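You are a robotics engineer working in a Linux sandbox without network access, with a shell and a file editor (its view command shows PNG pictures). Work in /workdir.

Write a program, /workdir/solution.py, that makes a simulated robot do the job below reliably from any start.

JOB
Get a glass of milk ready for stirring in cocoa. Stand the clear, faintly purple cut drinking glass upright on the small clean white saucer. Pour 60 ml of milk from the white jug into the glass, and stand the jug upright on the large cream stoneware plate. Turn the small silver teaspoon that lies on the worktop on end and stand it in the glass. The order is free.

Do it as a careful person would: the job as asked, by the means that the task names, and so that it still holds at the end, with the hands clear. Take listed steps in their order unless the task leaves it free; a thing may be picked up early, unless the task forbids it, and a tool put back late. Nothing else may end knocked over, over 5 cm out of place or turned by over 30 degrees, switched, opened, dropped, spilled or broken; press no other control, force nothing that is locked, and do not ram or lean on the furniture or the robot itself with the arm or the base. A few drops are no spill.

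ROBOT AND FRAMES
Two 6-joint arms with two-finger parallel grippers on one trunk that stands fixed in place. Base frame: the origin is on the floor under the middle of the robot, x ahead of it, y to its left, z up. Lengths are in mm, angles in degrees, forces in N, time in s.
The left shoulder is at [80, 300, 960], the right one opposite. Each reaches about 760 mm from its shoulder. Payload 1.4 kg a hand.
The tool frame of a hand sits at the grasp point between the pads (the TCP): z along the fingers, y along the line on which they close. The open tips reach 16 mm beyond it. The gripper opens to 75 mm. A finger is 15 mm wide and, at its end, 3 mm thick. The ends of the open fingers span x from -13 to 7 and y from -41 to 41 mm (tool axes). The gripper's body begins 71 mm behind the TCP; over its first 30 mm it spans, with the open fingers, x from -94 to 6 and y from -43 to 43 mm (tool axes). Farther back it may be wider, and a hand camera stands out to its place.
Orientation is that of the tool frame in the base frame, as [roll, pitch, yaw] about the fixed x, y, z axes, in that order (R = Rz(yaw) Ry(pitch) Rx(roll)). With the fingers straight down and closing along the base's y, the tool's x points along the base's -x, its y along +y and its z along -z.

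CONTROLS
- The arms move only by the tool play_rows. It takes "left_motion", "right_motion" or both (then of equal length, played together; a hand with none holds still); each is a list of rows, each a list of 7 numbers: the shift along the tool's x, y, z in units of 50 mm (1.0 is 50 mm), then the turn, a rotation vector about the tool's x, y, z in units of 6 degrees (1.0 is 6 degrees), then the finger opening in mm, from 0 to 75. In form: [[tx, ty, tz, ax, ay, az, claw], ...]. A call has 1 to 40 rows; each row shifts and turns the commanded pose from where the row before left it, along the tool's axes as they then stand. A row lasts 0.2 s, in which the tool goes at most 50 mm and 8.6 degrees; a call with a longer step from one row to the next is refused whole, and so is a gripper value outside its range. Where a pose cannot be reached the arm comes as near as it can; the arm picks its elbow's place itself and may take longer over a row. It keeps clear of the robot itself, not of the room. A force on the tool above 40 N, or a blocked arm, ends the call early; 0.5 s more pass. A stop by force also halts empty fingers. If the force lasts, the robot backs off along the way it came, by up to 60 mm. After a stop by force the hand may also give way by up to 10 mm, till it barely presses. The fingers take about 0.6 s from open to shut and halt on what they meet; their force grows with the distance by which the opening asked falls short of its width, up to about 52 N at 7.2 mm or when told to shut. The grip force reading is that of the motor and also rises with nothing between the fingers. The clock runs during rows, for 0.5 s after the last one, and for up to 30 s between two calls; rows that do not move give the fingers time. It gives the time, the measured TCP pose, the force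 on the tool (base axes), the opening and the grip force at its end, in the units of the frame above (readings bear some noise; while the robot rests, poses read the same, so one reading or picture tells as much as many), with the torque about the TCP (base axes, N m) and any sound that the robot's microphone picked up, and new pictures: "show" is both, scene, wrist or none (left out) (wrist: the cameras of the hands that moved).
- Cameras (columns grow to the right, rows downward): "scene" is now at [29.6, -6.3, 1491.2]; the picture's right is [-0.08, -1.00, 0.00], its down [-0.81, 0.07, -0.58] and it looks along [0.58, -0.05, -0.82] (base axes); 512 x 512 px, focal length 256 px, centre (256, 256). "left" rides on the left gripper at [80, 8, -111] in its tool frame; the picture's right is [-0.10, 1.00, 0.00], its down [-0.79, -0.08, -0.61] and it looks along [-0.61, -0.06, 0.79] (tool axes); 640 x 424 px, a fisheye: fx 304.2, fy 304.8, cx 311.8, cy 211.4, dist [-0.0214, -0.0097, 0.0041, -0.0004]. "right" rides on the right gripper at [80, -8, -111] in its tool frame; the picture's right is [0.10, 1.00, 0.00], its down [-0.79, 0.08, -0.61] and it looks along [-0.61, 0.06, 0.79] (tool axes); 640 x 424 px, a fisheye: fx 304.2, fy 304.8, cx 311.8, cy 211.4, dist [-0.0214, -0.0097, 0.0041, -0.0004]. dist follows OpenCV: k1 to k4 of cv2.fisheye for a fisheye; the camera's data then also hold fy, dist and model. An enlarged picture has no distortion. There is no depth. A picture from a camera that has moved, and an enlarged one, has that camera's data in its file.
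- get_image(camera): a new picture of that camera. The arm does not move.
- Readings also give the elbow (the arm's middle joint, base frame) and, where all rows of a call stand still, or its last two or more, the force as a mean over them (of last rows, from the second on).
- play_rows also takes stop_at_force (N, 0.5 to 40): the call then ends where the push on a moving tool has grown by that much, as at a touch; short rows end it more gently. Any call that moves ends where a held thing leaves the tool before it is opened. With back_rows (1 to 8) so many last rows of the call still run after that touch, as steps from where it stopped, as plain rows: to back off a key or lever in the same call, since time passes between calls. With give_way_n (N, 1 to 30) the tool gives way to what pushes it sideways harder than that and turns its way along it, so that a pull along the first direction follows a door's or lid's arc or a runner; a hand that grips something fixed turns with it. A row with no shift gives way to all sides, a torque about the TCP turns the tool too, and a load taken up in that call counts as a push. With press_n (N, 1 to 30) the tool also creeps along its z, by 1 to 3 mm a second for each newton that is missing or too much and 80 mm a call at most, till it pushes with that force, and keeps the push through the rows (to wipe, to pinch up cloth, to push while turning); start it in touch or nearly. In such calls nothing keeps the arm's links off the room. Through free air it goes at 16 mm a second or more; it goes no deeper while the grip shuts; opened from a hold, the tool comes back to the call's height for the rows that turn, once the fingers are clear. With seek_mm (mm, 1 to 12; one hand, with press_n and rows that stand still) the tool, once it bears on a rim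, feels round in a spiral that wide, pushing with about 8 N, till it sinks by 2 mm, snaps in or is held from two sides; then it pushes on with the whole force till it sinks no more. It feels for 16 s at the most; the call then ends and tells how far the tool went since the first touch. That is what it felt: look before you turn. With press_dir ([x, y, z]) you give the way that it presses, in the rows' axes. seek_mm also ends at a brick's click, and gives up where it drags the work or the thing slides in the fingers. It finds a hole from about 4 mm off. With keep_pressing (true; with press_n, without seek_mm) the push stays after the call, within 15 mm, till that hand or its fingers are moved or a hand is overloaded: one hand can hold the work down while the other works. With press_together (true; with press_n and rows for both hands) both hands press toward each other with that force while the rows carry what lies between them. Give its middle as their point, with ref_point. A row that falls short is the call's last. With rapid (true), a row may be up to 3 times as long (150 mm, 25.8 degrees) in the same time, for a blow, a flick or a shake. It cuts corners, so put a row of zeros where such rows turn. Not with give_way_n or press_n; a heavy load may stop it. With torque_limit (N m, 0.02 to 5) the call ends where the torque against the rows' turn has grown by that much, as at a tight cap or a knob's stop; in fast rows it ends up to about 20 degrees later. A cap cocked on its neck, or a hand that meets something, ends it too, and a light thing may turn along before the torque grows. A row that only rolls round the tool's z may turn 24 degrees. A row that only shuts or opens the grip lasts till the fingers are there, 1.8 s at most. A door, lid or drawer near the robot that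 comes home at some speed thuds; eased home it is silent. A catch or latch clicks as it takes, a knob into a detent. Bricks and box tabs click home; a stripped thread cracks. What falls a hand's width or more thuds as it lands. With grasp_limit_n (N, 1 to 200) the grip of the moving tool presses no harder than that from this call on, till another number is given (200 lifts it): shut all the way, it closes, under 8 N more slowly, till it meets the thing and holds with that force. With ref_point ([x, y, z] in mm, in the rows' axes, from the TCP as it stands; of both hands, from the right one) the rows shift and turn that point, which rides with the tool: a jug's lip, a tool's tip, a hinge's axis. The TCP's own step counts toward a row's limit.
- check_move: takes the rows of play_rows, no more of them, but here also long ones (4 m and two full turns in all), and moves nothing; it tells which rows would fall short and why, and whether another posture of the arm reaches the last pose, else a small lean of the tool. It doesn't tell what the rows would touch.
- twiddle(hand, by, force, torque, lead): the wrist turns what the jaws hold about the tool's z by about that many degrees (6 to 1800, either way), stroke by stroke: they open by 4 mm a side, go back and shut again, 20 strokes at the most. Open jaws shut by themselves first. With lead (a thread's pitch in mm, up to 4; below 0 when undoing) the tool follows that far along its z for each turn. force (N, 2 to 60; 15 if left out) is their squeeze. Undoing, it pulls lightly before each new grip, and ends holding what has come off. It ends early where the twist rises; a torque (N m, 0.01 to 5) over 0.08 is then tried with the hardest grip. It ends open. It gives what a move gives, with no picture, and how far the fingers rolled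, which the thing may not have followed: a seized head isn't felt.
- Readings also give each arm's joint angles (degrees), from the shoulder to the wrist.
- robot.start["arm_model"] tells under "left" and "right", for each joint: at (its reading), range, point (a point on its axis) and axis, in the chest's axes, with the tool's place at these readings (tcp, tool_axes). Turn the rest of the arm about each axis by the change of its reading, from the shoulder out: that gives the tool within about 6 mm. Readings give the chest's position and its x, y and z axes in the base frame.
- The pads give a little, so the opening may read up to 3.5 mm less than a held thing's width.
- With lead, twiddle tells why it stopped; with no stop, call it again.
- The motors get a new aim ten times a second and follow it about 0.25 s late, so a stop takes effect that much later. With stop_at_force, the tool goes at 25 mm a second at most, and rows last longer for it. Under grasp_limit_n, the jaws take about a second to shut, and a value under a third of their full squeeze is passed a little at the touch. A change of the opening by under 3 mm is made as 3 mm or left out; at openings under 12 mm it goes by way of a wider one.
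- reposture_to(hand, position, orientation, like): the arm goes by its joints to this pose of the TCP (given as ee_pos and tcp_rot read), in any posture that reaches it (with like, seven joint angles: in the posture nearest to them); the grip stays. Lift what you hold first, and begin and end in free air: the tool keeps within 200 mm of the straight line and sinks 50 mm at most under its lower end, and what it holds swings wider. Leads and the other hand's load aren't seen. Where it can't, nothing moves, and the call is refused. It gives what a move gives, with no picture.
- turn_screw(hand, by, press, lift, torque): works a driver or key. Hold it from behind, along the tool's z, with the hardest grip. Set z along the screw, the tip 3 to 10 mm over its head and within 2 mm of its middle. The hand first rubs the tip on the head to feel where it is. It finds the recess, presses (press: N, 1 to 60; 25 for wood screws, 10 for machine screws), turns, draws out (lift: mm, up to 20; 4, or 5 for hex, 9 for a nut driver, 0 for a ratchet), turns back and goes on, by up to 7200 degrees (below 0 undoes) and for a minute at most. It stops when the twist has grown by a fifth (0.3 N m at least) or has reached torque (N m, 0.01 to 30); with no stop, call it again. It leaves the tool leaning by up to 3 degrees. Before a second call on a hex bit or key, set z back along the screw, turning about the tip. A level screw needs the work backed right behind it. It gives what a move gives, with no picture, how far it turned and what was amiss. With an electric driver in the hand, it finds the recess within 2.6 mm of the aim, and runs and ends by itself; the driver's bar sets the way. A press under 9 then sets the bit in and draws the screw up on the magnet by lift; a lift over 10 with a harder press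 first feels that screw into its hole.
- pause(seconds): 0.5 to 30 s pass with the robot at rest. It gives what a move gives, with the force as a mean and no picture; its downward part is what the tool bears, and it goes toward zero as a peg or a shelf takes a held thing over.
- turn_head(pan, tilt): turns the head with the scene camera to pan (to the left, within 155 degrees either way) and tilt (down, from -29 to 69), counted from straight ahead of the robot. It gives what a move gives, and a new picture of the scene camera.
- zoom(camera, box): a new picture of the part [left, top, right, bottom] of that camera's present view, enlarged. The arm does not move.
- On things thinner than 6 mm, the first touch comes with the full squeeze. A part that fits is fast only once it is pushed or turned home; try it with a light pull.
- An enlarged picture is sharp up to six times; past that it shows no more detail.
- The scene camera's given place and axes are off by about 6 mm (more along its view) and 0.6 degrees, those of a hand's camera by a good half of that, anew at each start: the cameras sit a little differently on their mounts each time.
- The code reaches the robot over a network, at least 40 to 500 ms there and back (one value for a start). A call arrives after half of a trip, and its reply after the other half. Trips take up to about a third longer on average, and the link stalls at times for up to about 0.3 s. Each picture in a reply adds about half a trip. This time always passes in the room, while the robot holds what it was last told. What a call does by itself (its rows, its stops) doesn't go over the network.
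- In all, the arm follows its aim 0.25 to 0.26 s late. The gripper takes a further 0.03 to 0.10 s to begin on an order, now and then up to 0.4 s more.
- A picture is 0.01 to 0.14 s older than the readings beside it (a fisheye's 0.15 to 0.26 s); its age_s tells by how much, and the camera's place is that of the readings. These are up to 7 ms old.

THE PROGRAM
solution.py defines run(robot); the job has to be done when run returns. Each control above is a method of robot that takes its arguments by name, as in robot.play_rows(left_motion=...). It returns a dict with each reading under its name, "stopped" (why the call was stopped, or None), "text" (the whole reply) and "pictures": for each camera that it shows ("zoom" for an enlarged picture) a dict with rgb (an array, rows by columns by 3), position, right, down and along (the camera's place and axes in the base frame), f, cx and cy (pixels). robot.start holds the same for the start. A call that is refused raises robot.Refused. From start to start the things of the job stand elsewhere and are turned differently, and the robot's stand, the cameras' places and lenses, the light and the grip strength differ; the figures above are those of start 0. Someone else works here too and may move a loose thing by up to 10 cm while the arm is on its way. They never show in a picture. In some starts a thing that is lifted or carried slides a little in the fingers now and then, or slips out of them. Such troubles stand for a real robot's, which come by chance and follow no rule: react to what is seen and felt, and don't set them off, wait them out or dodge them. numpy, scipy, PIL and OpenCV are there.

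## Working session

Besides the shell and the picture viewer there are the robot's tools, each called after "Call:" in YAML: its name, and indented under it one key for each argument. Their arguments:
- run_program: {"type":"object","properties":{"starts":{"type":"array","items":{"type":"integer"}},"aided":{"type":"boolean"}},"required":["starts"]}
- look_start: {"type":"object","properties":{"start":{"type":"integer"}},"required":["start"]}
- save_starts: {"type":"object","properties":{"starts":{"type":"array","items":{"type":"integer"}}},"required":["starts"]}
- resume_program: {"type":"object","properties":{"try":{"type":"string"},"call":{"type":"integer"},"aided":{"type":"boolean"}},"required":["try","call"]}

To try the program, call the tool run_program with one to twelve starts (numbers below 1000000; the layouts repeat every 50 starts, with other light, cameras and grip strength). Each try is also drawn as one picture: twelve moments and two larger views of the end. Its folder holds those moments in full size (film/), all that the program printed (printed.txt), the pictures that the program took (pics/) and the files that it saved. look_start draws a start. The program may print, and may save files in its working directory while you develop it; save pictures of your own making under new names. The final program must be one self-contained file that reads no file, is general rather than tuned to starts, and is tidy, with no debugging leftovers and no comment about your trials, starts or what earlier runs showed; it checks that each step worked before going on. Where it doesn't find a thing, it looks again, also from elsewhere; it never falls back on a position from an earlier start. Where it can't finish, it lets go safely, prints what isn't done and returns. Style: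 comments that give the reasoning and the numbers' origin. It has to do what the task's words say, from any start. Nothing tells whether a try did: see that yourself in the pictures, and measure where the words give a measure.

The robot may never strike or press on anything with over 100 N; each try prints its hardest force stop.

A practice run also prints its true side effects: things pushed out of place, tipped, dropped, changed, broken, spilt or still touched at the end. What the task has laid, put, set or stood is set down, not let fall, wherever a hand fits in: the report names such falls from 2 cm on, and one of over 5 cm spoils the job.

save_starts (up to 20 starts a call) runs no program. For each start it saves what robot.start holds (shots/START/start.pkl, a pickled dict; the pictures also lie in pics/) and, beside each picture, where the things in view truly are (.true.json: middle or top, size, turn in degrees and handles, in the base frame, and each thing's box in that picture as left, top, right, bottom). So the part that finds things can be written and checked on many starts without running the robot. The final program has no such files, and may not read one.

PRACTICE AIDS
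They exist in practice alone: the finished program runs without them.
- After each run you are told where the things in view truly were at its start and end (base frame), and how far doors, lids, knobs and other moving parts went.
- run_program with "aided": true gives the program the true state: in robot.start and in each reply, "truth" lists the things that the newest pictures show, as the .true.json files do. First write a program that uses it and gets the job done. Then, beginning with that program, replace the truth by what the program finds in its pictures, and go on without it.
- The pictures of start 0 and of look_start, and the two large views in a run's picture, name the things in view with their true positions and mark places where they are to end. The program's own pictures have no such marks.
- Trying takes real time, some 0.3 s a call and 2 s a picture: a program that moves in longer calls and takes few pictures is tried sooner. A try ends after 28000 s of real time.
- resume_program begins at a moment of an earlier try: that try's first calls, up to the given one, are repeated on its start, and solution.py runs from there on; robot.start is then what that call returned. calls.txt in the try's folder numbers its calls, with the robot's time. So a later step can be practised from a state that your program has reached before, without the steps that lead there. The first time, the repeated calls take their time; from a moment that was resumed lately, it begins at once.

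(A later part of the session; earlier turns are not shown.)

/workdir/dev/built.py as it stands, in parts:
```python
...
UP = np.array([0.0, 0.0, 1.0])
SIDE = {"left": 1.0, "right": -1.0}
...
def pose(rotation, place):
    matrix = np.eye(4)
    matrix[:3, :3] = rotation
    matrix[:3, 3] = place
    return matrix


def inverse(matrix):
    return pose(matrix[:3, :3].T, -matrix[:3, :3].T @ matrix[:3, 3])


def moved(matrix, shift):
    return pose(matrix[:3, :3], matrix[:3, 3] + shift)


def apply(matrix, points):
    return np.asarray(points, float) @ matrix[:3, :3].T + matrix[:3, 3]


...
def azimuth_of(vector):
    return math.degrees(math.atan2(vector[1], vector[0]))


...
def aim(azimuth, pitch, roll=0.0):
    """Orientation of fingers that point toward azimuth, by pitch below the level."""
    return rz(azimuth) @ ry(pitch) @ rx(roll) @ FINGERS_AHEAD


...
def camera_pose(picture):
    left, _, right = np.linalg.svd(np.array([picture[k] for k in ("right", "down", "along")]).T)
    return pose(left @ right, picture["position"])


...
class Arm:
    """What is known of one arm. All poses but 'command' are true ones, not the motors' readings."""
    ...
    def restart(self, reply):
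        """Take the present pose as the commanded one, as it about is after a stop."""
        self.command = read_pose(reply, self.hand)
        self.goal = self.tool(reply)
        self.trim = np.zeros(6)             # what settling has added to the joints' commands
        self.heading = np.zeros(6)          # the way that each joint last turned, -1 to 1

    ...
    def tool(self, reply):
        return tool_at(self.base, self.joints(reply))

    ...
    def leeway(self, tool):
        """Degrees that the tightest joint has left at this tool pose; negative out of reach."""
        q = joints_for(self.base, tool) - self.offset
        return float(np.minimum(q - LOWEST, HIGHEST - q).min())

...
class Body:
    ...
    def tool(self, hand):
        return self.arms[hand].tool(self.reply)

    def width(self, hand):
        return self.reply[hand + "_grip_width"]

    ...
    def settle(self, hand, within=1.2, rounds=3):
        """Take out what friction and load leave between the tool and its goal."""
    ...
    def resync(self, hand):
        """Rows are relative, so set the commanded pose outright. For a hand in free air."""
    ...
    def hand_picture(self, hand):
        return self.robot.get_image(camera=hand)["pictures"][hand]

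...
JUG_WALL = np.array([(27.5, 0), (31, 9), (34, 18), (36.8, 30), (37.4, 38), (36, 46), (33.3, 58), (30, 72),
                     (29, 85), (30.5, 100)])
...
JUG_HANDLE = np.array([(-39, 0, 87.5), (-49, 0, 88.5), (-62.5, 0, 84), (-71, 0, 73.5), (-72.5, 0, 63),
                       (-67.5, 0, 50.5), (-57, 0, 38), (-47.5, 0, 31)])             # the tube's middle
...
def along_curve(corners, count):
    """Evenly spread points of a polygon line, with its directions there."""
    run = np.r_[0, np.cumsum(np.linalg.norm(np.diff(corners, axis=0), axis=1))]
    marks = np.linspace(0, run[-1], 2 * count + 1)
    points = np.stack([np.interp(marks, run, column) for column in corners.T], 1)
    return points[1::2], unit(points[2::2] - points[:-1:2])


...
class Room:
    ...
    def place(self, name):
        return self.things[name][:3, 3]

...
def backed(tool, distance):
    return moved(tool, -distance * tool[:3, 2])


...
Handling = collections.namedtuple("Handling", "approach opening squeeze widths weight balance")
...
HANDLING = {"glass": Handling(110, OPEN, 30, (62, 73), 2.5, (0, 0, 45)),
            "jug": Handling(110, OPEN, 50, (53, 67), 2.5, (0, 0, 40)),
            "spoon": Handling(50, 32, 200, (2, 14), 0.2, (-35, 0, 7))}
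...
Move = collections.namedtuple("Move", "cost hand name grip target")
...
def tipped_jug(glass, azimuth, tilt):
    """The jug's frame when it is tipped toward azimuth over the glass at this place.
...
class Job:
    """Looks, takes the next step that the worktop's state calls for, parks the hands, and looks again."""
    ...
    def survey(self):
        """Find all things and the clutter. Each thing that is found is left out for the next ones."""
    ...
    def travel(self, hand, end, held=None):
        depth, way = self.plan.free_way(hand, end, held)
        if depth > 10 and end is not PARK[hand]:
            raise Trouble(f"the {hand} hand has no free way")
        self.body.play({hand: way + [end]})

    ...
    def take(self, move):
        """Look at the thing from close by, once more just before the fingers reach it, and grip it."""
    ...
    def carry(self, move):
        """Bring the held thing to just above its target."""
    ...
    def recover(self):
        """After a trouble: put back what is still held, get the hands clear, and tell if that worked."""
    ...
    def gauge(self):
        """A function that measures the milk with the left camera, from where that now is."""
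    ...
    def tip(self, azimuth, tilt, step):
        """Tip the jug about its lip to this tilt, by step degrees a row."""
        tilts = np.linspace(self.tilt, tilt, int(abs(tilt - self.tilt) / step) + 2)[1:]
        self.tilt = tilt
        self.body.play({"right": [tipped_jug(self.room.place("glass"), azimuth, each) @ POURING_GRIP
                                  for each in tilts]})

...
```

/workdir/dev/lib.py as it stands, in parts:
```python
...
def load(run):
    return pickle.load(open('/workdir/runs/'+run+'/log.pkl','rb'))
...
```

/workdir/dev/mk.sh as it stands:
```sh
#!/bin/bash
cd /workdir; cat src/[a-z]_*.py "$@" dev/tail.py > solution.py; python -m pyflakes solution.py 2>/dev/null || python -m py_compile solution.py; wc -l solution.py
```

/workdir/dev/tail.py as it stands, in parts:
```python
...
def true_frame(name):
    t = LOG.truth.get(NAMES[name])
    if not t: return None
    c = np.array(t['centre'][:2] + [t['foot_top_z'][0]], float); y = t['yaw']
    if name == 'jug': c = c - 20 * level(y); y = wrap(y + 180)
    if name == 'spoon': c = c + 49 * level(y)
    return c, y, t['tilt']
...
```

```bash
cd /workdir; ls runs/019_start0; grep -v "find\|wall" runs/019_start0/notes.txt | cut -c1-170; cat dev/t24.py; sed -n 300,312p src/h_job.py
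```

```text
calls.txt
film
film.png
log.pkl
notes.txt
pics
printed.txt
solution.py
23 t68 cal (array([-0.4, -0. , -0.1,  0.5,  2.3,  1.4]), array([ 63.9, 295.1, 962.1])) (array([ 0.5,  0.2,  0. ,  4.3, -2.5, -0.4]), array([  79.6, -295.6,  962. ]))
26 t68 == put_on jug right 3.9 [ 526. -424.  908.]
28 t101 confirm jug 0.43 [ 641. -156.  899.] err [-5.8 -0.1 -1.4] -4 moved [-0.7 -1.7] rival 0.38
30 t104 confirm jug 0.35 [ 642. -158.  901.] err [-5.6 -2.2  0.6] -6 moved [ 0.2 -2. ] rival 0.37
33 t108 at grip jug right [-0.5 -0.9 -0.6] 0.3 w 75.0
39 t119 confirm plate 0.83 [ 526. -424.  900.] err [-4.4  5.6  0.2]  moved [-0.1 -0.4] rival 0.88
41 t123 at set jug right [1.7 0.4 2.7] 1.2 w 61.6
48 t130 == shift glass left 4.3 [ 445. -176.  900.]
50 t148 confirm glass 0.64 [518. 277. 900.] err [-1.9  1.4  0. ]  moved [0.1 1.7] rival 0.66
52 t150 confirm glass 0.59 [517. 279. 896.] err [-3.4  3.1 -4.3]  moved [-1.4  1.7] rival 0.61
55 t155 at grip glass left [ 0.1 -0.4 -2. ] 0.1 w 75.0
63 t171 at set glass left [ 1.3 -1.8 -0.6] 0.7 w 66.7
70 t182 == pour jug right 3.6 [ 455. -277.  938.]
76 t205 confirm jug 0.52 [ 530. -423.  909.] err [-3.9  2.5  0.6] -2 moved [ 0.3 -0.6] rival 0.55
78 t207 confirm jug 0.47 [ 530. -423.  907.] err [-4.2  2.5 -0.6] -2 moved [-0.3  0. ] rival 0.51
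80 t211 at grip jug right [-0.2  0.5  1.1] 0.3 w 74.5
82 t213 confirm glass 0.66 [ 440. -175.  900.] err [-3.8  4.2  0.2]  moved [ 0.2 -0.1] rival 0.66
87 t221 confirm glass 0.70 [ 440. -175.  900.] err [-3.6  4.1  0.2]  moved [ 0.2 -0.1] rival 0.69
89 t221 milk 0.0
96 t233 milk 0.0
99 t238 milk 0.0
102 t243 milk 0.0
105 t248 milk 0.0
108 t253 milk 0.0
111 t258 milk 0.0
114 t263 milk 0.0
117 t268 milk 0.0
120 t273 milk 0.0
123 t278 milk 0.0
126 t283 milk 0.0
129 t288 milk 0.0
132 t293 milk 0.0
135 t298 milk 0.0
138 t303 milk 0.0
141 t308 milk 0.0
144 t313 milk 0.0
146 t320 milk 0.0
146 t320 == recover
153 t331 at set jug right [ 1.3  3.8 -1.4] 1.6 w 61.6
162 t346 == look_around
166 t381 == recover
169 t381 == look_around
173 t415 == recover
176 t415 == look_around
180 t449 == recover
183 t449 == look_around
187 t482 == recover
190 t482 == look_around
194 t513 == recover
197 t513 == look_around
201 t548 == recover
204 t548 == look_around
208 t583 == recover
208 t583 end real 2812 cpu 221
from lib import *
for run in sys.argv[1:]:
    L,N=notes(run);W=[(i,a[0]) for i,kind,a,k in N if kind=='wall'];M=[a[0] for i,kind,a,k in N if kind=='milk']
    if not W: continue
    r=L[W[0][0]-2][2] if 'right_gripper_force' in L[W[0][0]-2][2] else L[W[0][0]-3][2]
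    print(run,'force',r.get('right_gripper_force'),'width',r.get('right_grip_width'),' '.join('%.0f:%s'%(t,m) for (i,t),m in zip(W,M) if float(m)>0))
    o=[]
    for i in range(W[0][0]-8,min(len(L),W[-1][0]+9)):
        t=truth(L[i][2],'milk jug')
        if t: o.append('%d:%.0f(%s)'%(i,t['tilt'],dict(W).get(i,'')))
    print('   tilt',' '.join(o))

    def recover(self):
        """After a trouble: put back what is still held, get the hands clear, and tell if that worked."""
        for attempt in range(4):
            try:
                move = self.held
                if move and self.holds(move):
                    if attempt == 2:        # it does not get back, so it goes down where it is
                        place = apply(self.arms[move.hand].goal @ inverse(move.grip), np.zeros(3))
                        move = move._replace(target=pose(move.target[:3, :3], [*place[:2], self.room.support(place)]))
                    self.put_back(move)
                for hand in list(self.near):
                    self.let_go(hand)
```

```bash
cd /workdir; cat shots/0/pics/*scene*.true.json 2>/dev/null | head -80; ls shots | tr '\n' ' '
```

```text
{"time_s": 0.0, "things": [{"name": "drinking glass", "centre": [520.0, 276.0, 955.0], "size": [74.0, 74.0, 110.0], "yaw": -47.0, "tilt": 0, "foot_top_z": [900.0, 1010.0], "box": [113, 207, 155, 252]}, {"name": "saucer", "centre": [521.0, -19.0, 910.0], "size": [130.0, 128.0, 20.0], "yaw": -94.0, "tilt": 0, "foot_top_z": [900.0, 920.0], "box": [222, 215, 267, 250]}, {"name": "milk jug", "centre": [633.0, -170.0, 950.0], "size": [115.0, 75.0, 100.0], "yaw": -135.0, "tilt": 0, "foot_top_z": [900.0, 1000.0], "handles": [[595.0, -207.0, 964.0]], "box": [274, 172, 308, 209]}, {"name": "large stoneware plate", "centre": [530.0, -430.0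, 912.0], "size": [279.0, 279.0, 24.0], "yaw": -90.0, "tilt": 0, "foot_top_z": [900.0, 924.0], "box": [335, 189, 427, 259]}, {"name": "teaspoon", "centre": [441.0, 121.0, 907.0], "size": [140.0, 29.0, 14.0], "yaw": 19.0, "tilt": 1, "foot_top_z": [900.0, 914.0], "handles": [[423.0, 115.0, 907.0]], "box": [185, 240, 204, 282]}, {"name": "purple glass", "top": [520.0, 276.0, 908.0], "size": [51.0, 51.0], "yaw": -47.0}, {"name": "dish brush", "centre": [480.0, 550.0, 920.0], "size": [250.0, 50.0, 39.0], "yaw": -90.0, "tilt": 0, "foot_top_z": [900.0, 939.0], "handles": [[479.0, 615.0, 913.0]]}, {"name": "notepad", "centre": [697.0, -320.0, 904.0], "size": [130.0, 90.0, 8.0], "yaw": -90.0, "tilt": 0, "foot_top_z": [900.0, 908.0], "box": [309, 179, 352, 201]}, {"name": "left crockery cupboard door", "centre": [427.0, 293.0, 506.0], "handles": [[378.0, 126.0, 737.0]], "moves": "turns", "axis": [0.0, 0.0, -1.0], "pivot": [418.0, 497.0, 504.0], "now": 0.0, "shut_open": [0.0, 108.0], "box": [70, 283, 229, 354]}, {"name": "side plate", "centre": [742.0, 310.0, 910.0], "size": [200.0, 197.0, 20.0], "yaw": -90.0, "tilt": 0, "foot_top_z": [900.0, 920.0], "box": [110, 168, 172, 208]}, {"name": "mug", "centre": [705.0, 132.0, 947.0], "size": [116.0, 78.0, 95.0], "yaw": -115.0, "tilt": 0, "foot_top_z": [900.0, 995.0], "handles": [[682.0, 83.0, 955.0]], "box": [172, 163, 210, 202]}, {"name": "right crockery cupboard door", "centre": [427.0, -115.0, 506.0], "handles": [[378.0, 53.0, 737.0]], "moves": "turns", "axis": [0.0, 0.0, 1.0], "pivot": [418.0, -318.0, 504.0], "now": 0.0, "shut_open": [0.0, 108.0], "box": [212, 275, 340, 347]}]}0 1 10 11 12 13 14 15 16 17 18 19 2 20 21 22 23 24 25 26 27 28 29 3 30 31 32 33 34 35 36 37 38 39 4 5 6 7 8 9 
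```

```bash
cd /workdir/dev; python t24.py 019_start0 019_start10 019_start3 019_start5 019_start13 019_start17 019_start24 | cut -c1-900
```

```text
019_start0 force 51.9 width 61.6 
   tilt 81:0() 82:0() 83:2() 84:2() 85:1() 86:1() 87:1() 88:1() 89:1(0.0) 90:36() 91:36() 92:36() 93:36() 94:40() 95:40() 96:40(39.0) 97:44() 98:44() 99:44(43.0) 100:48() 101:48() 102:48(47.0) 103:51() 104:51() 105:51(51.0) 106:53() 107:53() 108:53(55.0) 109:55() 110:54() 111:54(59.0) 112:57() 113:57() 114:57(63.0) 115:59() 116:59() 117:59(67.0) 118:63() 119:63() 120:63(71.0) 121:62() 122:62() 123:62(75.0) 124:63() 125:63() 126:63(79.0) 127:65() 128:65() 129:65(83.0) 130:63() 131:63() 132:63(87.0) 133:66() 134:66() 135:66(91.0) 136:65() 137:65() 138:65(95.0) 139:65() 140:65() 141:65(99.0) 142:65() 143:65() 144:65(103.0) 145:39() 146:38(0) 147:38() 148:35() 149:32() 150:31() 151:32() 152:34() 153:34() 154:96()
019_start10 force 45.0 width 61.6 91:36.3 95:51.8 96:60.7 0:59.9
   tilt 77:0() 78:0() 79:2() 80:1() 81:1() 82:0() 83:0() 84:0() 85:0(0.0) 86:35() 87:35() 88:35() 89:39() 90:38() 91:38(39.0) 92:41() 93:41() 94:41(43.0) 95:44() 96:44() 97:44(47.0) 98:47() 99:47() 100:47(51.0) 101:50() 102:50() 103:50(55.0) 104:52() 105:50() 106:50(59.0) 107:53() 108:53() 109:53(63.0) 110:54() 111:54() 112:54(67.0) 113:57() 114:57() 115:57(71.0) 116:60() 117:60() 118:60(75.0) 119:58() 120:58() 121:58(79.0) 122:61() 123:61() 124:61(83.0) 125:64() 126:64() 127:64(87.0) 128:67() 129:67() 130:67(91.0) 131:71() 132:71() 133:71(94.95666666666666) 134:73() 135:73() 136:73(96.32333333333332) 137:32() 138:32(0) 139:33() 140:33() 141:33() 142:33() 143:33() 144:34() 145:96() 146:96()
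019_start3 force 50.8 width 61.1 71:27.8 75:44.8 78:52.2 79:57.4 79:61.1 0:57.0
   tilt 109:0() 110:0() 111:1() 112:1() 113:1() 114:0() 115:0() 116:0() 117:0(0.0) 118:35() 119:35() 120:35() 121:35() 122:35() 123:39() 124:39() 125:39(39.0) 126:43() 127:43() 128:43(43.0) 129:47() 130:47() 131:47(47.0) 132:51() 133:51() 134:51(51.0) 135:55() 136:55() 137:55(55.0) 138:58() 139:58() 140:58(59.0) 141:62() 142:62() 143:62(63.0) 144:66() 145:66() 146:66(67.0) 147:70() 148:70() 149:70(71.0) 150:75() 151:75() 152:75(75.0) 153:77() 154:77() 155:77(77.53833333333333) 156:79() 157:79() 158:79(78.84333333333332) 159:79() 160:79() 161:79(79.34333333333332) 162:0() 163:0(0) 164:0() 165:1() 166:1() 167:1() 168:1() 169:1() 170:1() 171:1()
019_start5 force 51.0 width 61.1 71:35.2 75:48.5 77:55.1 78:56.2 78:61.8 0:57.7
   tilt 83:0() 84:0() 85:2() 86:1() 87:1() 88:0() 89:0() 90:0() 91:0(0.0) 92:35() 93:35() 94:35() 95:39() 96:39() 97:39(39.0) 98:43() 99:43() 100:43(43.0) 101:47() 102:46() 103:46(47.0) 104:50() 105:50() 106:50(51.0) 107:54() 108:54() 109:54(55.0) 110:58() 111:58() 112:58(59.0) 113:61() 114:61() 115:61(63.0) 116:65() 117:65() 118:65(67.0) 119:69() 120:69() 121:69(71.0) 122:73() 123:73() 124:73(75.0) 125:75() 126:75() 127:75(76.92166666666665) 128:76() 129:76() 130:76(77.7333333333333) 131:76() 132:76() 133:76(78.35999999999996) 134:3() 135:3(0) 136:3() 137:4() 138:4() 139:4() 140:3() 141:0() 142:0() 143:0()
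019_start13 force 52.3 width 61.2 67:28.1 71:46.3 73:55.5 74:59.9 0:56.2 75:61.4 0:57.4
   tilt 91:0() 92:0() 93:0() 94:2() 95:1() 96:1() 97:1() 98:1() 99:1(0.0) 100:35() 101:36() 102:36() 103:36() 104:36() 105:39() 106:39() 107:39(39.0) 108:43() 109:43() 110:43(43.0) 111:47() 112:47() 113:47(47.0) 114:51() 115:51() 116:51(51.0) 117:55() 118:55() 119:55(55.0) 120:58() 121:58() 122:58(59.0) 123:62() 124:62() 125:62(63.0) 126:66() 127:66() 128:66(67.0) 129:70() 130:70() 131:70(71.0) 132:72() 133:72() 134:72(73.29166666666666) 135:73() 136:73() 137:73(74.04166666666666) 138:2() 139:2(0) 140:34() 141:34() 142:73() 143:74() 144:74() 145:74(74.66833333333332) 146:2() 147:2(0) 148:2() 149:2() 150:3() 151:3() 152:3() 153:3() 154:3() 155:3()
019_start17 force 50.7 width 62.8 71:25.9 75:44.0 78:54.8 79:60.3 0:56.2 79:63.6 0:59.9
   tilt 78:0() 79:2() 80:3() 81:3() 82:3() 83:3() 84:3() 85:3() 86:3(0.0) 87:32() 88:32() 89:32() 90:32() 91:32() 92:37() 93:37() 94:37(39.0) 95:40() 96:40() 97:40(43.0) 98:44() 99:44() 100:44(47.0) 101:48() 102:48() 103:48(51.0) 104:52() 105:52() 106:52(55.0) 107:55() 108:55() 109:55(59.0) 110:59() 111:60() 112:60(63.0) 113:63() 114:63() 115:63(67.0) 116:68() 117:68() 118:68(71.0) 119:72() 120:72() 121:72(75.0) 122:74() 123:74() 124:74(77.66166666666666) 125:75() 126:75() 127:75(78.53499999999998) 128:6() 129:6(0) 130:33() 131:76() 132:77() 133:76() 134:76(79.16166666666665) 135:4() 136:4(0) 137:4() 138:3() 139:4() 140:4() 141:1() 142:2() 143:0() 144:0()
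019_start24 force 48.8 width 61.6 79:34.8 83:45.5 85:54.0 86:58.5 87:60.7 0:61.1
   tilt 81:0() 82:0() 83:0() 84:1() 85:3() 86:3() 87:3() 88:3() 89:3(0.0) 90:28() 91:28() 92:28() 93:31() 94:31() 95:31(39.0) 96:35() 97:35() 98:35(43.0) 99:39() 100:39() 101:39(47.0) 102:43() 103:43() 104:43(51.0) 105:47() 106:47() 107:47(55.0) 108:51() 109:51() 110:51(59.0) 111:55() 112:55() 113:55(63.0) 114:59() 115:59() 116:59(67.0) 117:63() 118:63() 119:63(71.0) 120:66() 121:66() 122:66(75.0) 123:71() 124:71() 125:71(79.0) 126:75() 127:75() 128:75(83.0) 129:77() 130:77() 131:77(85.41499999999999) 132:78() 133:78() 134:78(86.41166666666665) 135:79() 136:79() 137:79(86.91166666666665) 138:9() 139:9(0) 140:9() 141:7() 142:7() 143:7() 144:7() 145:0() 146:0() 147:0()
```

```bash
cd /workdir; ls runs/019_start10/pics | head -80 | tr '\n' ' '; ls runs/019_start10/film; grep -v "find\|wall\|milk" runs/019_start10/notes.txt | cut -c1-150 | head -40
```

```text
000_left.json 000_left.png 000_right.json 000_right.png 000_scene.json 000_scene.png 005_scene.json 005_scene.png 007_zoom.json 007_zoom.png 008_zoom.json 008_zoom.png 009_zoom.json 009_zoom.png 010_zoom.json 010_zoom.png 011_zoom.json 011_zoom.png 012_zoom.json 012_zoom.png 013_left.json 013_left.png 013_right.json 013_right.png 015_left.json 015_left.png 015_right.json 015_right.png 016_left.json 016_left.png 016_right.json 016_right.png 018_left.json 018_left.png 018_right.json 018_right.png 019_left.json 019_left.png 019_right.json 019_right.png 021_left.json 021_left.png 021_right.json 021_right.png 022_left.json 022_left.png 022_right.json 022_right.png 024_left.json 024_left.png 024_right.json 024_right.png 026_left.json 026_left.png 026_right.json 026_right.png 027_left.json 027_left.png 027_right.json 027_right.png 030_zoom.json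 030_zoom.png 032_zoom.json 032_zoom.png 033_zoom.json 033_zoom.png 036_right.json 036_right.png 038_right.json 038_right.png 048_zoom.json 048_zoom.png 057_zoom.json 057_zoom.png 058_zoom.json 058_zoom.png 059_zoom.json 059_zoom.png 062_left.json 062_left.png 00_0s.png
01_22s.png
02_57s.png
03_98s.png
04_132s.png
05_156s.png
06_213s.png
07_253s.png
08_314s.png
09_376s.png
10_503s.png
11_586s.png
23 t62 cal (array([ 0.4, -0.1, -0.1,  1.3, -1.4,  0.9]), array([ 66.7, 300.5, 961.5])) (array([-0.5,  0. , -0. , -0.5,  2. ,  2.7]), array([  59.3, -3
26 t62 == put_on jug right 4.0 [ 576. -378.  908.]
28 t92 confirm jug 0.58 [ 562. -158.  899.] err [-3.2  1.9 -0.6] 0 moved [0.  0.8] rival 0.58
30 t94 confirm jug 0.48 [ 561. -159.  899.] err [-4.3  0.1 -0.6] -0 moved [-1.  -1.7] rival 0.47
32 t98 at grip jug right [-2.2 -0.9 -3.3] 1.0 w 75.1
38 t106 confirm plate 0.89 [ 576. -378.  901.] err [-4.3  1.7  0.5]  moved [ 0.2 -0.6] rival 0.90
40 t109 at set jug right [ 0.2  0.3 -2.7] 0.3 w 60.8
47 t116 == shift glass left 3.9 [ 495. -154.  900.]
49 t132 confirm glass 0.63 [519. 299. 900.] err [0.7 0.4 0.3]  moved [ 0.1 -0.6] rival 0.62
51 t134 confirm glass 0.63 [518. 299. 898.] err [ 0.1  0.1 -1.6]  moved [-0.6 -0.3] rival 0.62
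55 t138 at grip glass left [-1.5  0.4 -1.7] 0.2 w 75.1
62 t151 at set glass left [ 0.8 -1.7 -1.9] 0.6 w 67.5
69 t163 == pour jug right 3.0 [ 512. -257.  938.]
72 t181 confirm jug 0.57 [ 577. -374.  907.] err [-2.9 -0.4 -0.9] -2 moved [-0.4 -0.3] rival 0.48
74 t183 confirm jug 0.50 [ 577. -375.  907.] err [-3.4 -1.2 -1.5] -2 moved [-0.5 -0.8] rival 0.47
76 t186 at grip jug right [-1.  -0.6  0.1] 0.2 w 74.8
78 t188 confirm glass 0.61 [ 495. -155.  898.] err [-2.1  1.  -1.5]  moved [-1.7  0.3] rival 0.61
83 t195 confirm glass 0.63 [ 494. -155.  900.] err [-2.6  1.1 -0.5]  moved [-0.5  0.2] rival 0.65
142 t282 confirm plate 0.86 [ 576. -378.  900.] err [-4.2  1.9  0.2]  moved [ 0.2 -0.1] rival 0.88
144 t285 at set jug right [ 1.8 -1.4 -1.2] 0.6 w 61.3
153 t300 == look_around
157 t333 == recover
160 t333 == look_around
164 t363 == recover
167 t363 == look_around
171 t396 == recover
174 t396 == look_around
178 t429 == recover
181 t429 == look_around
185 t458 == recover
188 t458 == look_around
192 t489 == recover
195 t489 == look_around
199 t524 == recover
202 t524 == look_around
206 t556 == recover
208 t562 confirm glass 0.53 [ 497. -145.  899.] err [ 1.6  2.5 -0.6]  moved [6.  2.1] rival 0.53
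210 t564 confirm glass 0.56 [ 497. -143.  897.] err [ 1.5  3.6 -2.8]  moved [-0.   1.1] rival 0.49
214 t568 at grip glass left [-1.5  1.2 -0.3] 0.2 w 75.1
219 t586 end real 2894 cpu 238
```

```bash
cd /workdir; python -c "
from PIL import Image
im=Image.open('runs/019_start10/film.png'); print(im.size)
im=Image.open('runs/019_start10/film/07_253s.png'); print(im.size)
"; ls runs/019_start10/pics | grep png | sed -n '40,100p' | tr '\n' ' '
```

```text
(1280, 1000)
(640, 400)
062_left.png 064_left.png 083_zoom.png 084_zoom.png 085_zoom.png 089_right.png 091_right.png 095_zoom.png 101_zoom.png 102_left.png 103_zoom.png 110_zoom.png 113_zoom.png 117_zoom.png 120_zoom.png 123_zoom.png 127_zoom.png 130_zoom.png 133_zoom.png 137_zoom.png 140_zoom.png 143_zoom.png 147_zoom.png 150_zoom.png 153_zoom.png 157_zoom.png 160_zoom.png 162_zoom.png 167_zoom.png 177_zoom.png 178_zoom.png 179_zoom.png 180_left.png 180_right.png 182_left.png 182_right.png 183_left.png 183_right.png 186_zoom.png 187_zoom.png 188_zoom.png 189_left.png 189_right.png 190_left.png 190_right.png 191_left.png 191_right.png 194_zoom.png 195_zoom.png 196_zoom.png 197_left.png 197_right.png 199_left.png 199_right.png 200_left.png 200_right.png 202_zoom.png 203_zoom.png 204_zoom.png 205_left.png 205_right.png 
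```

View /workdir/runs/019_start10/film/07_253s.png

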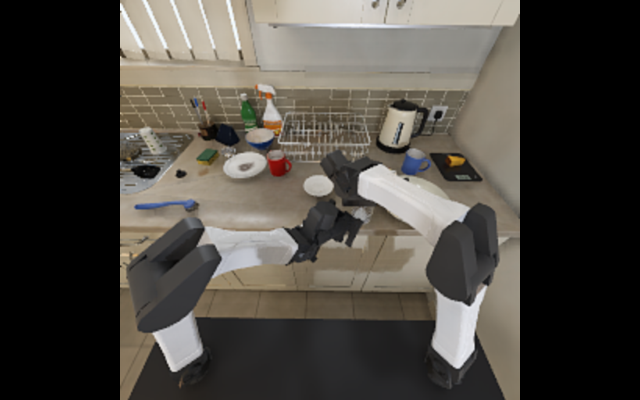

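```bash
cd /workdir/runs/019_start10/pics; python -c "
import cv2,numpy as np
a=[cv2.imread(f) for f in ('102_left.png','091_right.png','180_left.png')]
z=cv2.resize(cv2.imread('101_zoom.png'),(424,424)); z=np.hstack([z,np.zeros((424,216,3),np.uint8)])
cv2.imwrite('/workdir/v/a.png',np.vstack([np.hstack(a[:2]),np.hstack([a[2],z])]))"
```

```text
(no output)
```

View /workdir/v/a.png

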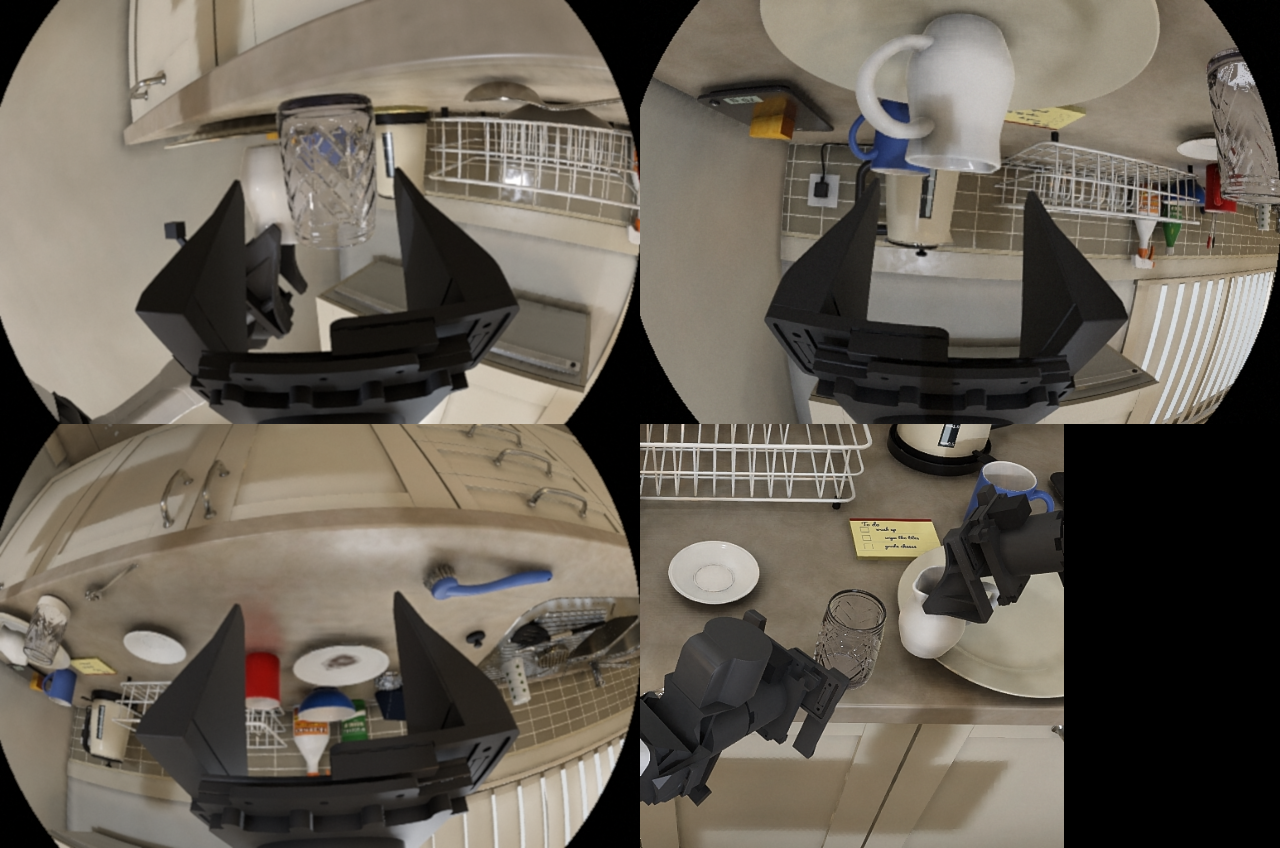

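```bash
cd /workdir/dev; cat > t25.py <<'E'
from lib import *
from scipy.spatial import ConvexHull
rng=np.random.default_rng(0)
def fill(c,n=4000):
    h=ConvexHull(c); s=c[h.simplices[rng.integers(len(h.simplices),size=n)]]; w=rng.dirichlet([.5,.5,.5],n); return (s*w[...,None]).sum(1)
def hand(op):
    P=[fill(np.array(list(itertools.product((-94,6),(-43,43),(-71,-101))),float))]
    for side in(1,-1):
        c=[(x,y,16) for x in(-7,5) for y in(0,3)]+[(x,y,z) for x in(-20,7) for y,z in((26,-45),(28,-66),(0,-66))]
        P.append(fill((np.array(c)+[0,op/2,0])*[1,side,1]))
    P.append(fill(np.array(list(itertools.product((30,100),(-22,22),(-100,-135))),float)))
    return P
def dist_glass(P):
    r=np.maximum(np.hypot(P[:,0],P[:,1])-33.5,0); z=np.maximum(P[:,2]-110,0); return np.hypot(r,z).min()
hp=along_curve(JUG_HANDLE,60)[0]
arm=Arm('right',pickle.load(open('../shots/0/start.pkl','rb')))
for az,p,z in [(-45,38,87),(-90,35,60),(-90,30,60),(-75,35,56),(-105,35,66),(-105,30,66),(-100,33,62),(-120,33,68),(-20,38,58),(-15,35,56),(0,35,56),(-60,38,90)]:
    G=pose(aim(az,p),[0,0,z]); H=np.concatenate(hand(66)); Ho=np.concatenate(hand(75)[:3])
    hc=min(cdist(apply(backed(G,b),Ho),hp).min()-4.7 for b in (0,5,10,20,30)); hs=cdist(apply(G,H),hp).min()-4.7
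    w=2*np.interp(z-7/np.cos(np.radians(p)),JUG_WALL[:,1],JUG_WALL[:,0])
    D=[min(dist_glass(apply(moved(tipped_jug(np.zeros(3),0,t),UP*up)@G,H)) for t in range(0,86,5)) for up in (0,10,20)]
    best=[]
    for g in ([450,-170,900],[500,-150,900],[540,-100,900],[480,0,900],[480,-250,900]):
        g=np.array(g,float); rad=azimuth_of(g-arm.base)
        best.append('%d@%d'%max((min(arm.leeway(moved(tipped_jug(g,rad+a,t),UP*10)@G) for t in (0,35,60,88)),a) for a in range(0,181,10)))
    print(az,p,z,'handle clr %.1f shut %.1f width %.1f'%(hc,hs,w),'glass clr',np.round(D),best)
E
python t25.py
```

```text
-45 38 87 handle clr 9.2 shut 7.3 width 59.1 glass clr [ 9. 16. 24.] ['27@80', '23@80', '9@80', '13@80', '26@80']
-90 35 60 handle clr 3.5 shut 4.4 width 69.5 glass clr [0. 2. 7.] ['31@90', '30@90', '30@90', '30@90', '30@90']
-90 30 60 handle clr 5.2 shut 6.1 width 69.3 glass clr [0. 2. 7.] ['31@80', '31@80', '31@80', '31@80', '31@80']
-75 35 56 handle clr -4.4 shut -4.1 width 71.3 glass clr [ 0.  6. 10.] ['36@90', '35@90', '34@90', '34@90', '35@90']
-105 35 66 handle clr 8.5 shut 7.9 width 66.8 glass clr [0. 0. 0.] ['13@130', '16@130', '20@120', '20@120', '14@130']
-105 30 66 handle clr 8.9 shut 8.4 width 66.6 glass clr [0. 0. 0.] ['11@120', '14@120', '18@120', '18@120', '11@120']
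-100 33 62 handle clr 9.3 shut 8.7 width 68.6 glass clr [0. 0. 3.] ['21@120', '23@120', '27@110', '26@120', '22@120']
-120 33 68 handle clr 14.0 shut 13.5 width 65.8 glass clr [0. 0. 0.] ['-12@130', '-6@130', '0@130', '0@130', '-11@130']
-20 38 58 handle clr 8.0 shut 8.0 width 70.6 glass clr [25. 28. 31.] ['0@80', '-15@80', '-14@80', '-15@80', '-1@80']
-15 35 56 handle clr 3.2 shut 3.1 width 71.3 glass clr [28. 31. 34.] ['-4@80', '-21@80', '-17@80', '-17@80', '-6@80']
0 35 56 handle clr 2.6 shut 2.5 width 71.3 glass clr [38. 41. 43.] ['-35@80', '-35@70', '-31@80', '-31@80', '-34@80']
-60 38 90 handle clr 4.3 shut 3.7 width 58.6 glass clr [ 7. 14. 21.] ['35@90', '37@90', '32@90', '33@90', '35@90']
```

```bash
cd /workdir/dev; cat e9.py | head -60; cat ../runs/019_start0/calls.txt | sed -n '64,92p' | cut -c1-150
```

```text
PARK = {"left": pose(aim(45, 55), [330, 560, 1120]), "right": pose(aim(-30, 55), [330, -470, 1120])}
CAL = [(360,360,1110,-20,50,0),(470,370,1110,-50,45,20),(560,310,1100,5,35,0),(540,190,1105,-35,40,-65),(450,140,1100,-40,45,0),
       (400,150,1100,10,60,0),(400,220,1100,15,55,75),(380,280,1100,-25,58,-75),(470,260,1080,-5,62,0),(480,300,1130,15,35,-40)]
def run(robot):
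    b = Body(robot)
    b.play({h: straight(a.goal, moved(a.goal, UP * max(0, 1000 - a.goal[2, 3])), 30) for h, a in b.arms.items()})
    b.play({h: by_joints(h, a.goal, tool_at(h, [joints_for(h, a.goal)[0], -10, 85, 75, 0, 0])) for h, a in b.arms.items()})
    for h, a in b.arms.items():
        b.resync(h)
    b.play({h: by_joints(h, a.goal, PARK[h]) for h, a in b.arms.items()})
    b.head_picture = robot.turn_head(pan=0, tilt=48)['pictures']['scene']
    v = b.head_view([(x, y, z) for x, z in ((290, 900), (1000, 1120)) for y in (-600, 560)], 720)
    _pickle.dump(v.__dict__, open('scene.pkl', 'wb')); cv2.imwrite('scene.png', v.rgb[..., ::-1])
    for x, y, z, az, p, r in CAL:
        b.play({h: by_joints(h, a.goal, pose(aim(az * SIDE[h], p, r * SIDE[h]), [x, y * SIDE[h], z])) + [pose(aim(az * SIDE[h], p, r * SIDE[h]), [x, y * SIDE[h], z])] * 3 for h, a in b.arms.items()}, show='wrist')
64 171.9 s play_rows
65 174.7 s play_rows
66 181.5 s play_rows
67 182.4 s reposture_to
68 182.7 s zoom
69 183.1 s zoom
70 183.4 s zoom
71 199.8 s play_rows
72 200.7 s play_rows
73 201.7 s play_rows
74 202.6 s play_rows
75 204.6 s play_rows
76 204.8 s get_image
77 207.2 s play_rows
78 207.5 s get_image
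79 209.2 s play_rows
80 210.8 s play_rows
81 212.7 s play_rows
82 212.9 s zoom
83 215.3 s play_rows
84 219.3 s play_rows
85 220.2 s play_rows
86 221.2 s play_rows
87 221.4 s zoom
88 222.0 s get_image
89 222.4 s zoom
90 225.7 s play_rows
91 226.7 s play_rows
92 227.6 s play_rows
```

```bash
cd /workdir/dev; cat > res.py <<'E'

def restore(robot, run):
    import pickle
    L, N = pickle.load(open('/workdir/runs/%s/log.pkl' % run, 'rb'))
    j = Job(robot) if 'scene' in robot.start.get('pictures', {}) else None
    if j is None:
        robot.start = dict(robot.start, pictures=robot.get_image(camera='scene')['pictures']); j = Job(robot)
    i, cal = [(i, k) for i, kind, a, k in N if kind == 'cal'][-1]
    for h, m in j.arms.items():
        m.offset, m.bend, m.mount, m.base = cal[h]; m.restart(robot.start)
    v = [k['view'] for n, kind, a, k in N if kind == 'view' and n > i][0]
    j.body.head_error = inverse(camera_pose(j.body.head_picture)) @ v['camera']
    j.calibrated = True
    for h in SIDE: j.body.resync(h)
    return j
E
cat > x1.py <<'E'

_tj = tipped_jug
EXTRA = 0
def tipped_jug(glass, azimuth, tilt):
    return moved(_tj(glass, azimuth, tilt), UP * EXTRA * np.interp(tilt, [0, 35], [0, 1]))
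def snap(j, tag):
    for h in SIDE:
        p = j.body.hand_picture(h); cv2.imwrite('%s_%s.png' % (tag, h), p['rgb'][..., ::-1])
    t = true_frame('jug'); F = j.body.tool('right') @ inverse(POURING_GRIP)
    print(tag, 'w', j.body.width('right'), j.body.reply['right_gripper_force'], 'true', t, 'believed', F[:3, 3], azimuth_of(F[:3, 1]) - 90, np.degrees(np.arccos(F[2, 2])))
def run(robot):
    global POURING_GRIP, EXTRA
    j = restore(robot, '019_start0'); j.survey(); plan = j.plan
    # handle from the side
    POURING_GRIP = pose(aim(-90, 35), [-72, 0, 64]); HANDLING['jug'] = Handling(110, 34, 200, (2, 16), 2.5, (0, 0, 40))
    pouring = plan.pouring(j.room.place('glass')); print(pouring.azimuth)
    j.travel('left', pouring.watch); j.body.settle('left')
    start = j.room.things['jug'].copy()
    try:
        move = Move(0, 'right', 'jug', POURING_GRIP, tipped_jug(j.room.place('glass'), pouring.azimuth, 0))
        j.take(move); snap(j, 'h0'); j.carry(move); snap(j, 'h1')
        for t in (35, 55, 0): j.tip(pouring.azimuth, t, 3); robot.pause(seconds=3); snap(j, 'h%d' % (t + 2))
    except Trouble as t: print(t); snap(j, 'hx')
    j.recover(); j.survey()
    POURING_GRIP = pose(aim(-93, 33), [0, 0, 61]); HANDLING['jug'] = Handling(110, 75, 200, (60, 73), 2.5, (0, 0, 40)); EXTRA = 24
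    move = Move(0, 'right', 'jug', POURING_GRIP, tipped_jug(j.room.place('glass'), pouring.azimuth, 0))
    j.travel('left', pouring.watch); j.body.settle('left')
    try:
        j.take(move); snap(j, 'b0'); j.carry(move); snap(j, 'b1')
        j.tip(pouring.azimuth, 55, 3); snap(j, 'b55')
        measure = j.gauge()
        for t in (63, 67, 71, 74, 76):
            j.tip(pouring.azimuth, t, 1.5); snap(j, 'b%d' % t); robot.pause(seconds=2); measure(); print(j.milk)
            if j.milk > 55: break
        j.tip(pouring.azimuth, 0, 4); snap(j, 'b2'); measure(); print(j.milk)
    except Trouble as t: print(t); snap(j, 'bx')
    j.recover()
E
cd ..; dev/mk.sh dev/res.py dev/x1.py
```

```text
1893 solution.py
```

Call:
resume_program:
  try: "019_start0"
  call: 67
  aided: true

```text
start 0: the program ran to its end; ended at 324 s after 87 calls; force stops 0; side effects: none; picture: runs/020_start0/film.png
truly, at the start (base frame, mm): drinking glass middle [520.0, 276.0, 955.0], turned -47.0 degrees; saucer middle [521.0, -19.0, 910.0], turned -94.0 degrees; milk jug middle [633.0, -170.0, 950.0], turned -135.0 degrees; large stoneware plate middle [530.0, -430.0, 912.0], turned -90.0 degrees; teaspoon middle [441.0, 121.0, 907.0], turned 19.0 degrees; purple glass top [520.0, 276.0, 908.0], turned -47.0 degrees; dish brush middle [480.0, 550.0, 920.0], turned -90.0 degrees; notepad middle [697.0, -320.0, 904.0], turned -90.0 degrees; left crockery cupboard door middle [427.0, 293.0, 506.0], turned to 0.0 degrees (shut 0.0, open 108.0); side plate middle [742.0, 310.0, 910.0], turned -90.0 degrees; mug middle [705.0, 132.0, 947.0], turned -115.0 degrees; right crockery cupboard door middle [427.0, -115.0, 506.0], turned to 0.0 degrees (shut 0.0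, open 108.0)
truly, at the end (base frame, mm): drinking glass middle [444.0, -179.0, 955.0], turned -59.0 degrees; saucer middle [521.0, -19.0, 910.0], turned -94.0 degrees; milk jug middle [536.0, -469.0, 958.0], turned -96.0 degrees; large stoneware plate middle [530.0, -430.0, 912.0], turned -90.0 degrees; teaspoon middle [441.0, 121.0, 907.0], turned 19.0 degrees; purple glass top [444.0, -179.0, 908.0], turned -59.0 degrees; dish brush middle [480.0, 550.0, 920.0], turned -90.0 degrees; sink plug middle [680.0, 595.0, 914.0], turned -90.0 degrees; mug middle [725.0, -490.0, 947.0], turned -120.0 degrees
truly, parts that move: left crockery cupboard door turns from 0 (shut) to 108 (open) degrees: 0 at the start, 0 to 0 on the way, 0 at the end; right crockery cupboard door turns from 0 (shut) to 108 (open) degrees: 0 at the start, 0 to 0 on the way, 0 at the end; kettle switch turns from 0 (shut) to 14 (open) degrees: 0 at the start, 0 to 0 on the way, 0 at the end; kitchen scale tare button slides from 0 (shut) to 2 (open) mm: -0 at the start, -0 to -0 on the way, -0 at the end; kettle lid turns from 0 (shut) to 82 (open) degrees: -0 at the start, -0 to -0 on the way, -0 at the end
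108.53948949682506
h0 w 7.4 52.2 true (array([ 532.9, -428.6,  908. ]), 46.0, 0) believed [ 529.3 -421.5  909.1] 35.76879071436176 0.19233224825945688
the move was stopped: stopped in row 5 (right hand): the held thing left the tool; the commanded pose is now the measured one
hx w 0.0 40.2 true (array([ 533.2, -446.7,  908. ]), 75.0, 0) believed [ 543.7 -423.2  957.1] 35.82590074457262 3.8834806023584205
b0 w 68.1 51.5 true (array([ 541.1, -451.1,  907. ]), 84.0, 1) believed [ 529.7 -446.2  908.7] 78.92891498761145 0.2863064374351108
b1 w 68.1 51.6 true (array([ 479.9, -269.7,  960. ]), 114.0, 3) believed [ 470.1 -272.7  965.8] -251.24346572252395 0.7497454381332177
b55 w 68.1 51.7 true (array([ 465.6, -236.3,  989. ]), 118.0, 55) believed [ 473.  -283.  1025.8] -251.44622158095362 55.08944657731669
b63 w 68.1 52.0 true (array([ 464.7, -234.9,  996. ]), 121.0, 63) believed [ 474.5 -285.3 1034.5] -251.5052007614792 62.785636493683775
0.0
b67 w 68.1 51.7 true (array([ 464.4, -232. , 1000. ]), 122.0, 67) believed [ 475.  -285.3 1039.4] -251.55321246878867 67.0745572227804
0.0
b71 w 67.9 51.6 true (array([ 462.8, -231.4, 1007. ]), 124.0, 71) believed [ 475.2 -286.6 1046.5] -251.4752292593294 71.06030098527195
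43.290000000000035
b74 w 67.9 51.3 true (array([ 462., -230., 1013.]), 127.0, 74) believed [ 476.3 -285.7 1053.4] -251.4669571668849 74.23419500609828
56.61000000000005
b2 w 67.9 51.7 true (array([ 478.9, -267.7,  927. ]), 114.0, 3) believed [ 468.6 -271.7  933. ] -251.20037990717768 0.9972925028836571
54.76000000000005
```

```bash
cd /workdir/runs/020_start0; python -c "
import cv2,numpy as np
a=[cv2.imread(f+'.png')[::-1,::-1] for f in ('h0_right','b0_right','b1_right','b74_right','b71_left','b74_left')]
cv2.imwrite('/workdir/v/a.png',np.vstack([np.hstack(a[:2]),np.hstack(a[2:4]),np.hstack(a[4:])]))"; cat notes.txt | cut -c1-140 | grep -v wall
```

```text
6 t185 find glass 0.71 [ 440. -175.  900.] err [-4.   4.3  0. ]  
6 t185 find jug 0.71 [ 537. -429.  900.] err [ 2.6 -3.4 -8. ] -1 
6 t185 find plate 0.78 [ 526. -424.  900.] err [-4.3  5.7  0. ]  
6 t185 find saucer 0.96 [519. -17. 900.] err [-2.4  1.7  0. ]  
6 t185 find spoon 0.36 [485. 138. 900.] err [-2.3  0.7  0. ] 2 
12 t206 confirm jug 0.55 [ 531. -421.  907.] err [-3.5  4.9 -1. ] -2 moved [0.8 1.9] rival 0.56
14 t208 confirm jug 0.45 [ 529. -423.  907.] err [-5.1  2.7 -1.4] -6 moved [-1.6 -2.2] rival 0.46
16 t212 at grip jug right [-1.   1.2  0.8] 0.4 w 34.5
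20 t216 STOP stopped in row 5 (right hand): the held thing left the tool; the commanded pose is now the measured one
22 t216 == recover
31 t232 find glass 0.71 [ 440. -175.  900.] err [-4.   4.3  0. ]  
31 t232 find jug 0.71 [ 537. -450.  900.] err [ 4.1 -3.  -8. ] 0 
31 t232 find plate 0.84 [ 526. -425.  900.] err [-4.   5.1  0. ]  
31 t232 find saucer 0.97 [519. -17. 900.] err [-2.3  2.   0. ]  
31 t232 find spoon 0.36 [485. 138. 900.] err [-2.6  0.7  0. ] 0 
37 t252 confirm jug 0.60 [ 529. -443.  907.] err [-3.8  4.1 -1.3] 4 moved [-0.3  0.1] rival 0.58
39 t255 confirm jug 0.48 [ 528. -445.  906.] err [-4.8  1.6 -2. ] 4 moved [-1.  -2.5] rival 0.51
41 t258 at grip jug right [ 0.5 -1.2  2.4] 0.5 w 75.0
58 t279 milk 0.0
63 t284 milk 0.0
68 t289 milk 43.3
73 t294 milk 56.6
77 t299 milk 54.8
77 t299 == recover
81 t309 at set jug right [-1.2 -2.4  1.8] 0.6 w 67.9
87 t324 end real 673 cpu 20
```

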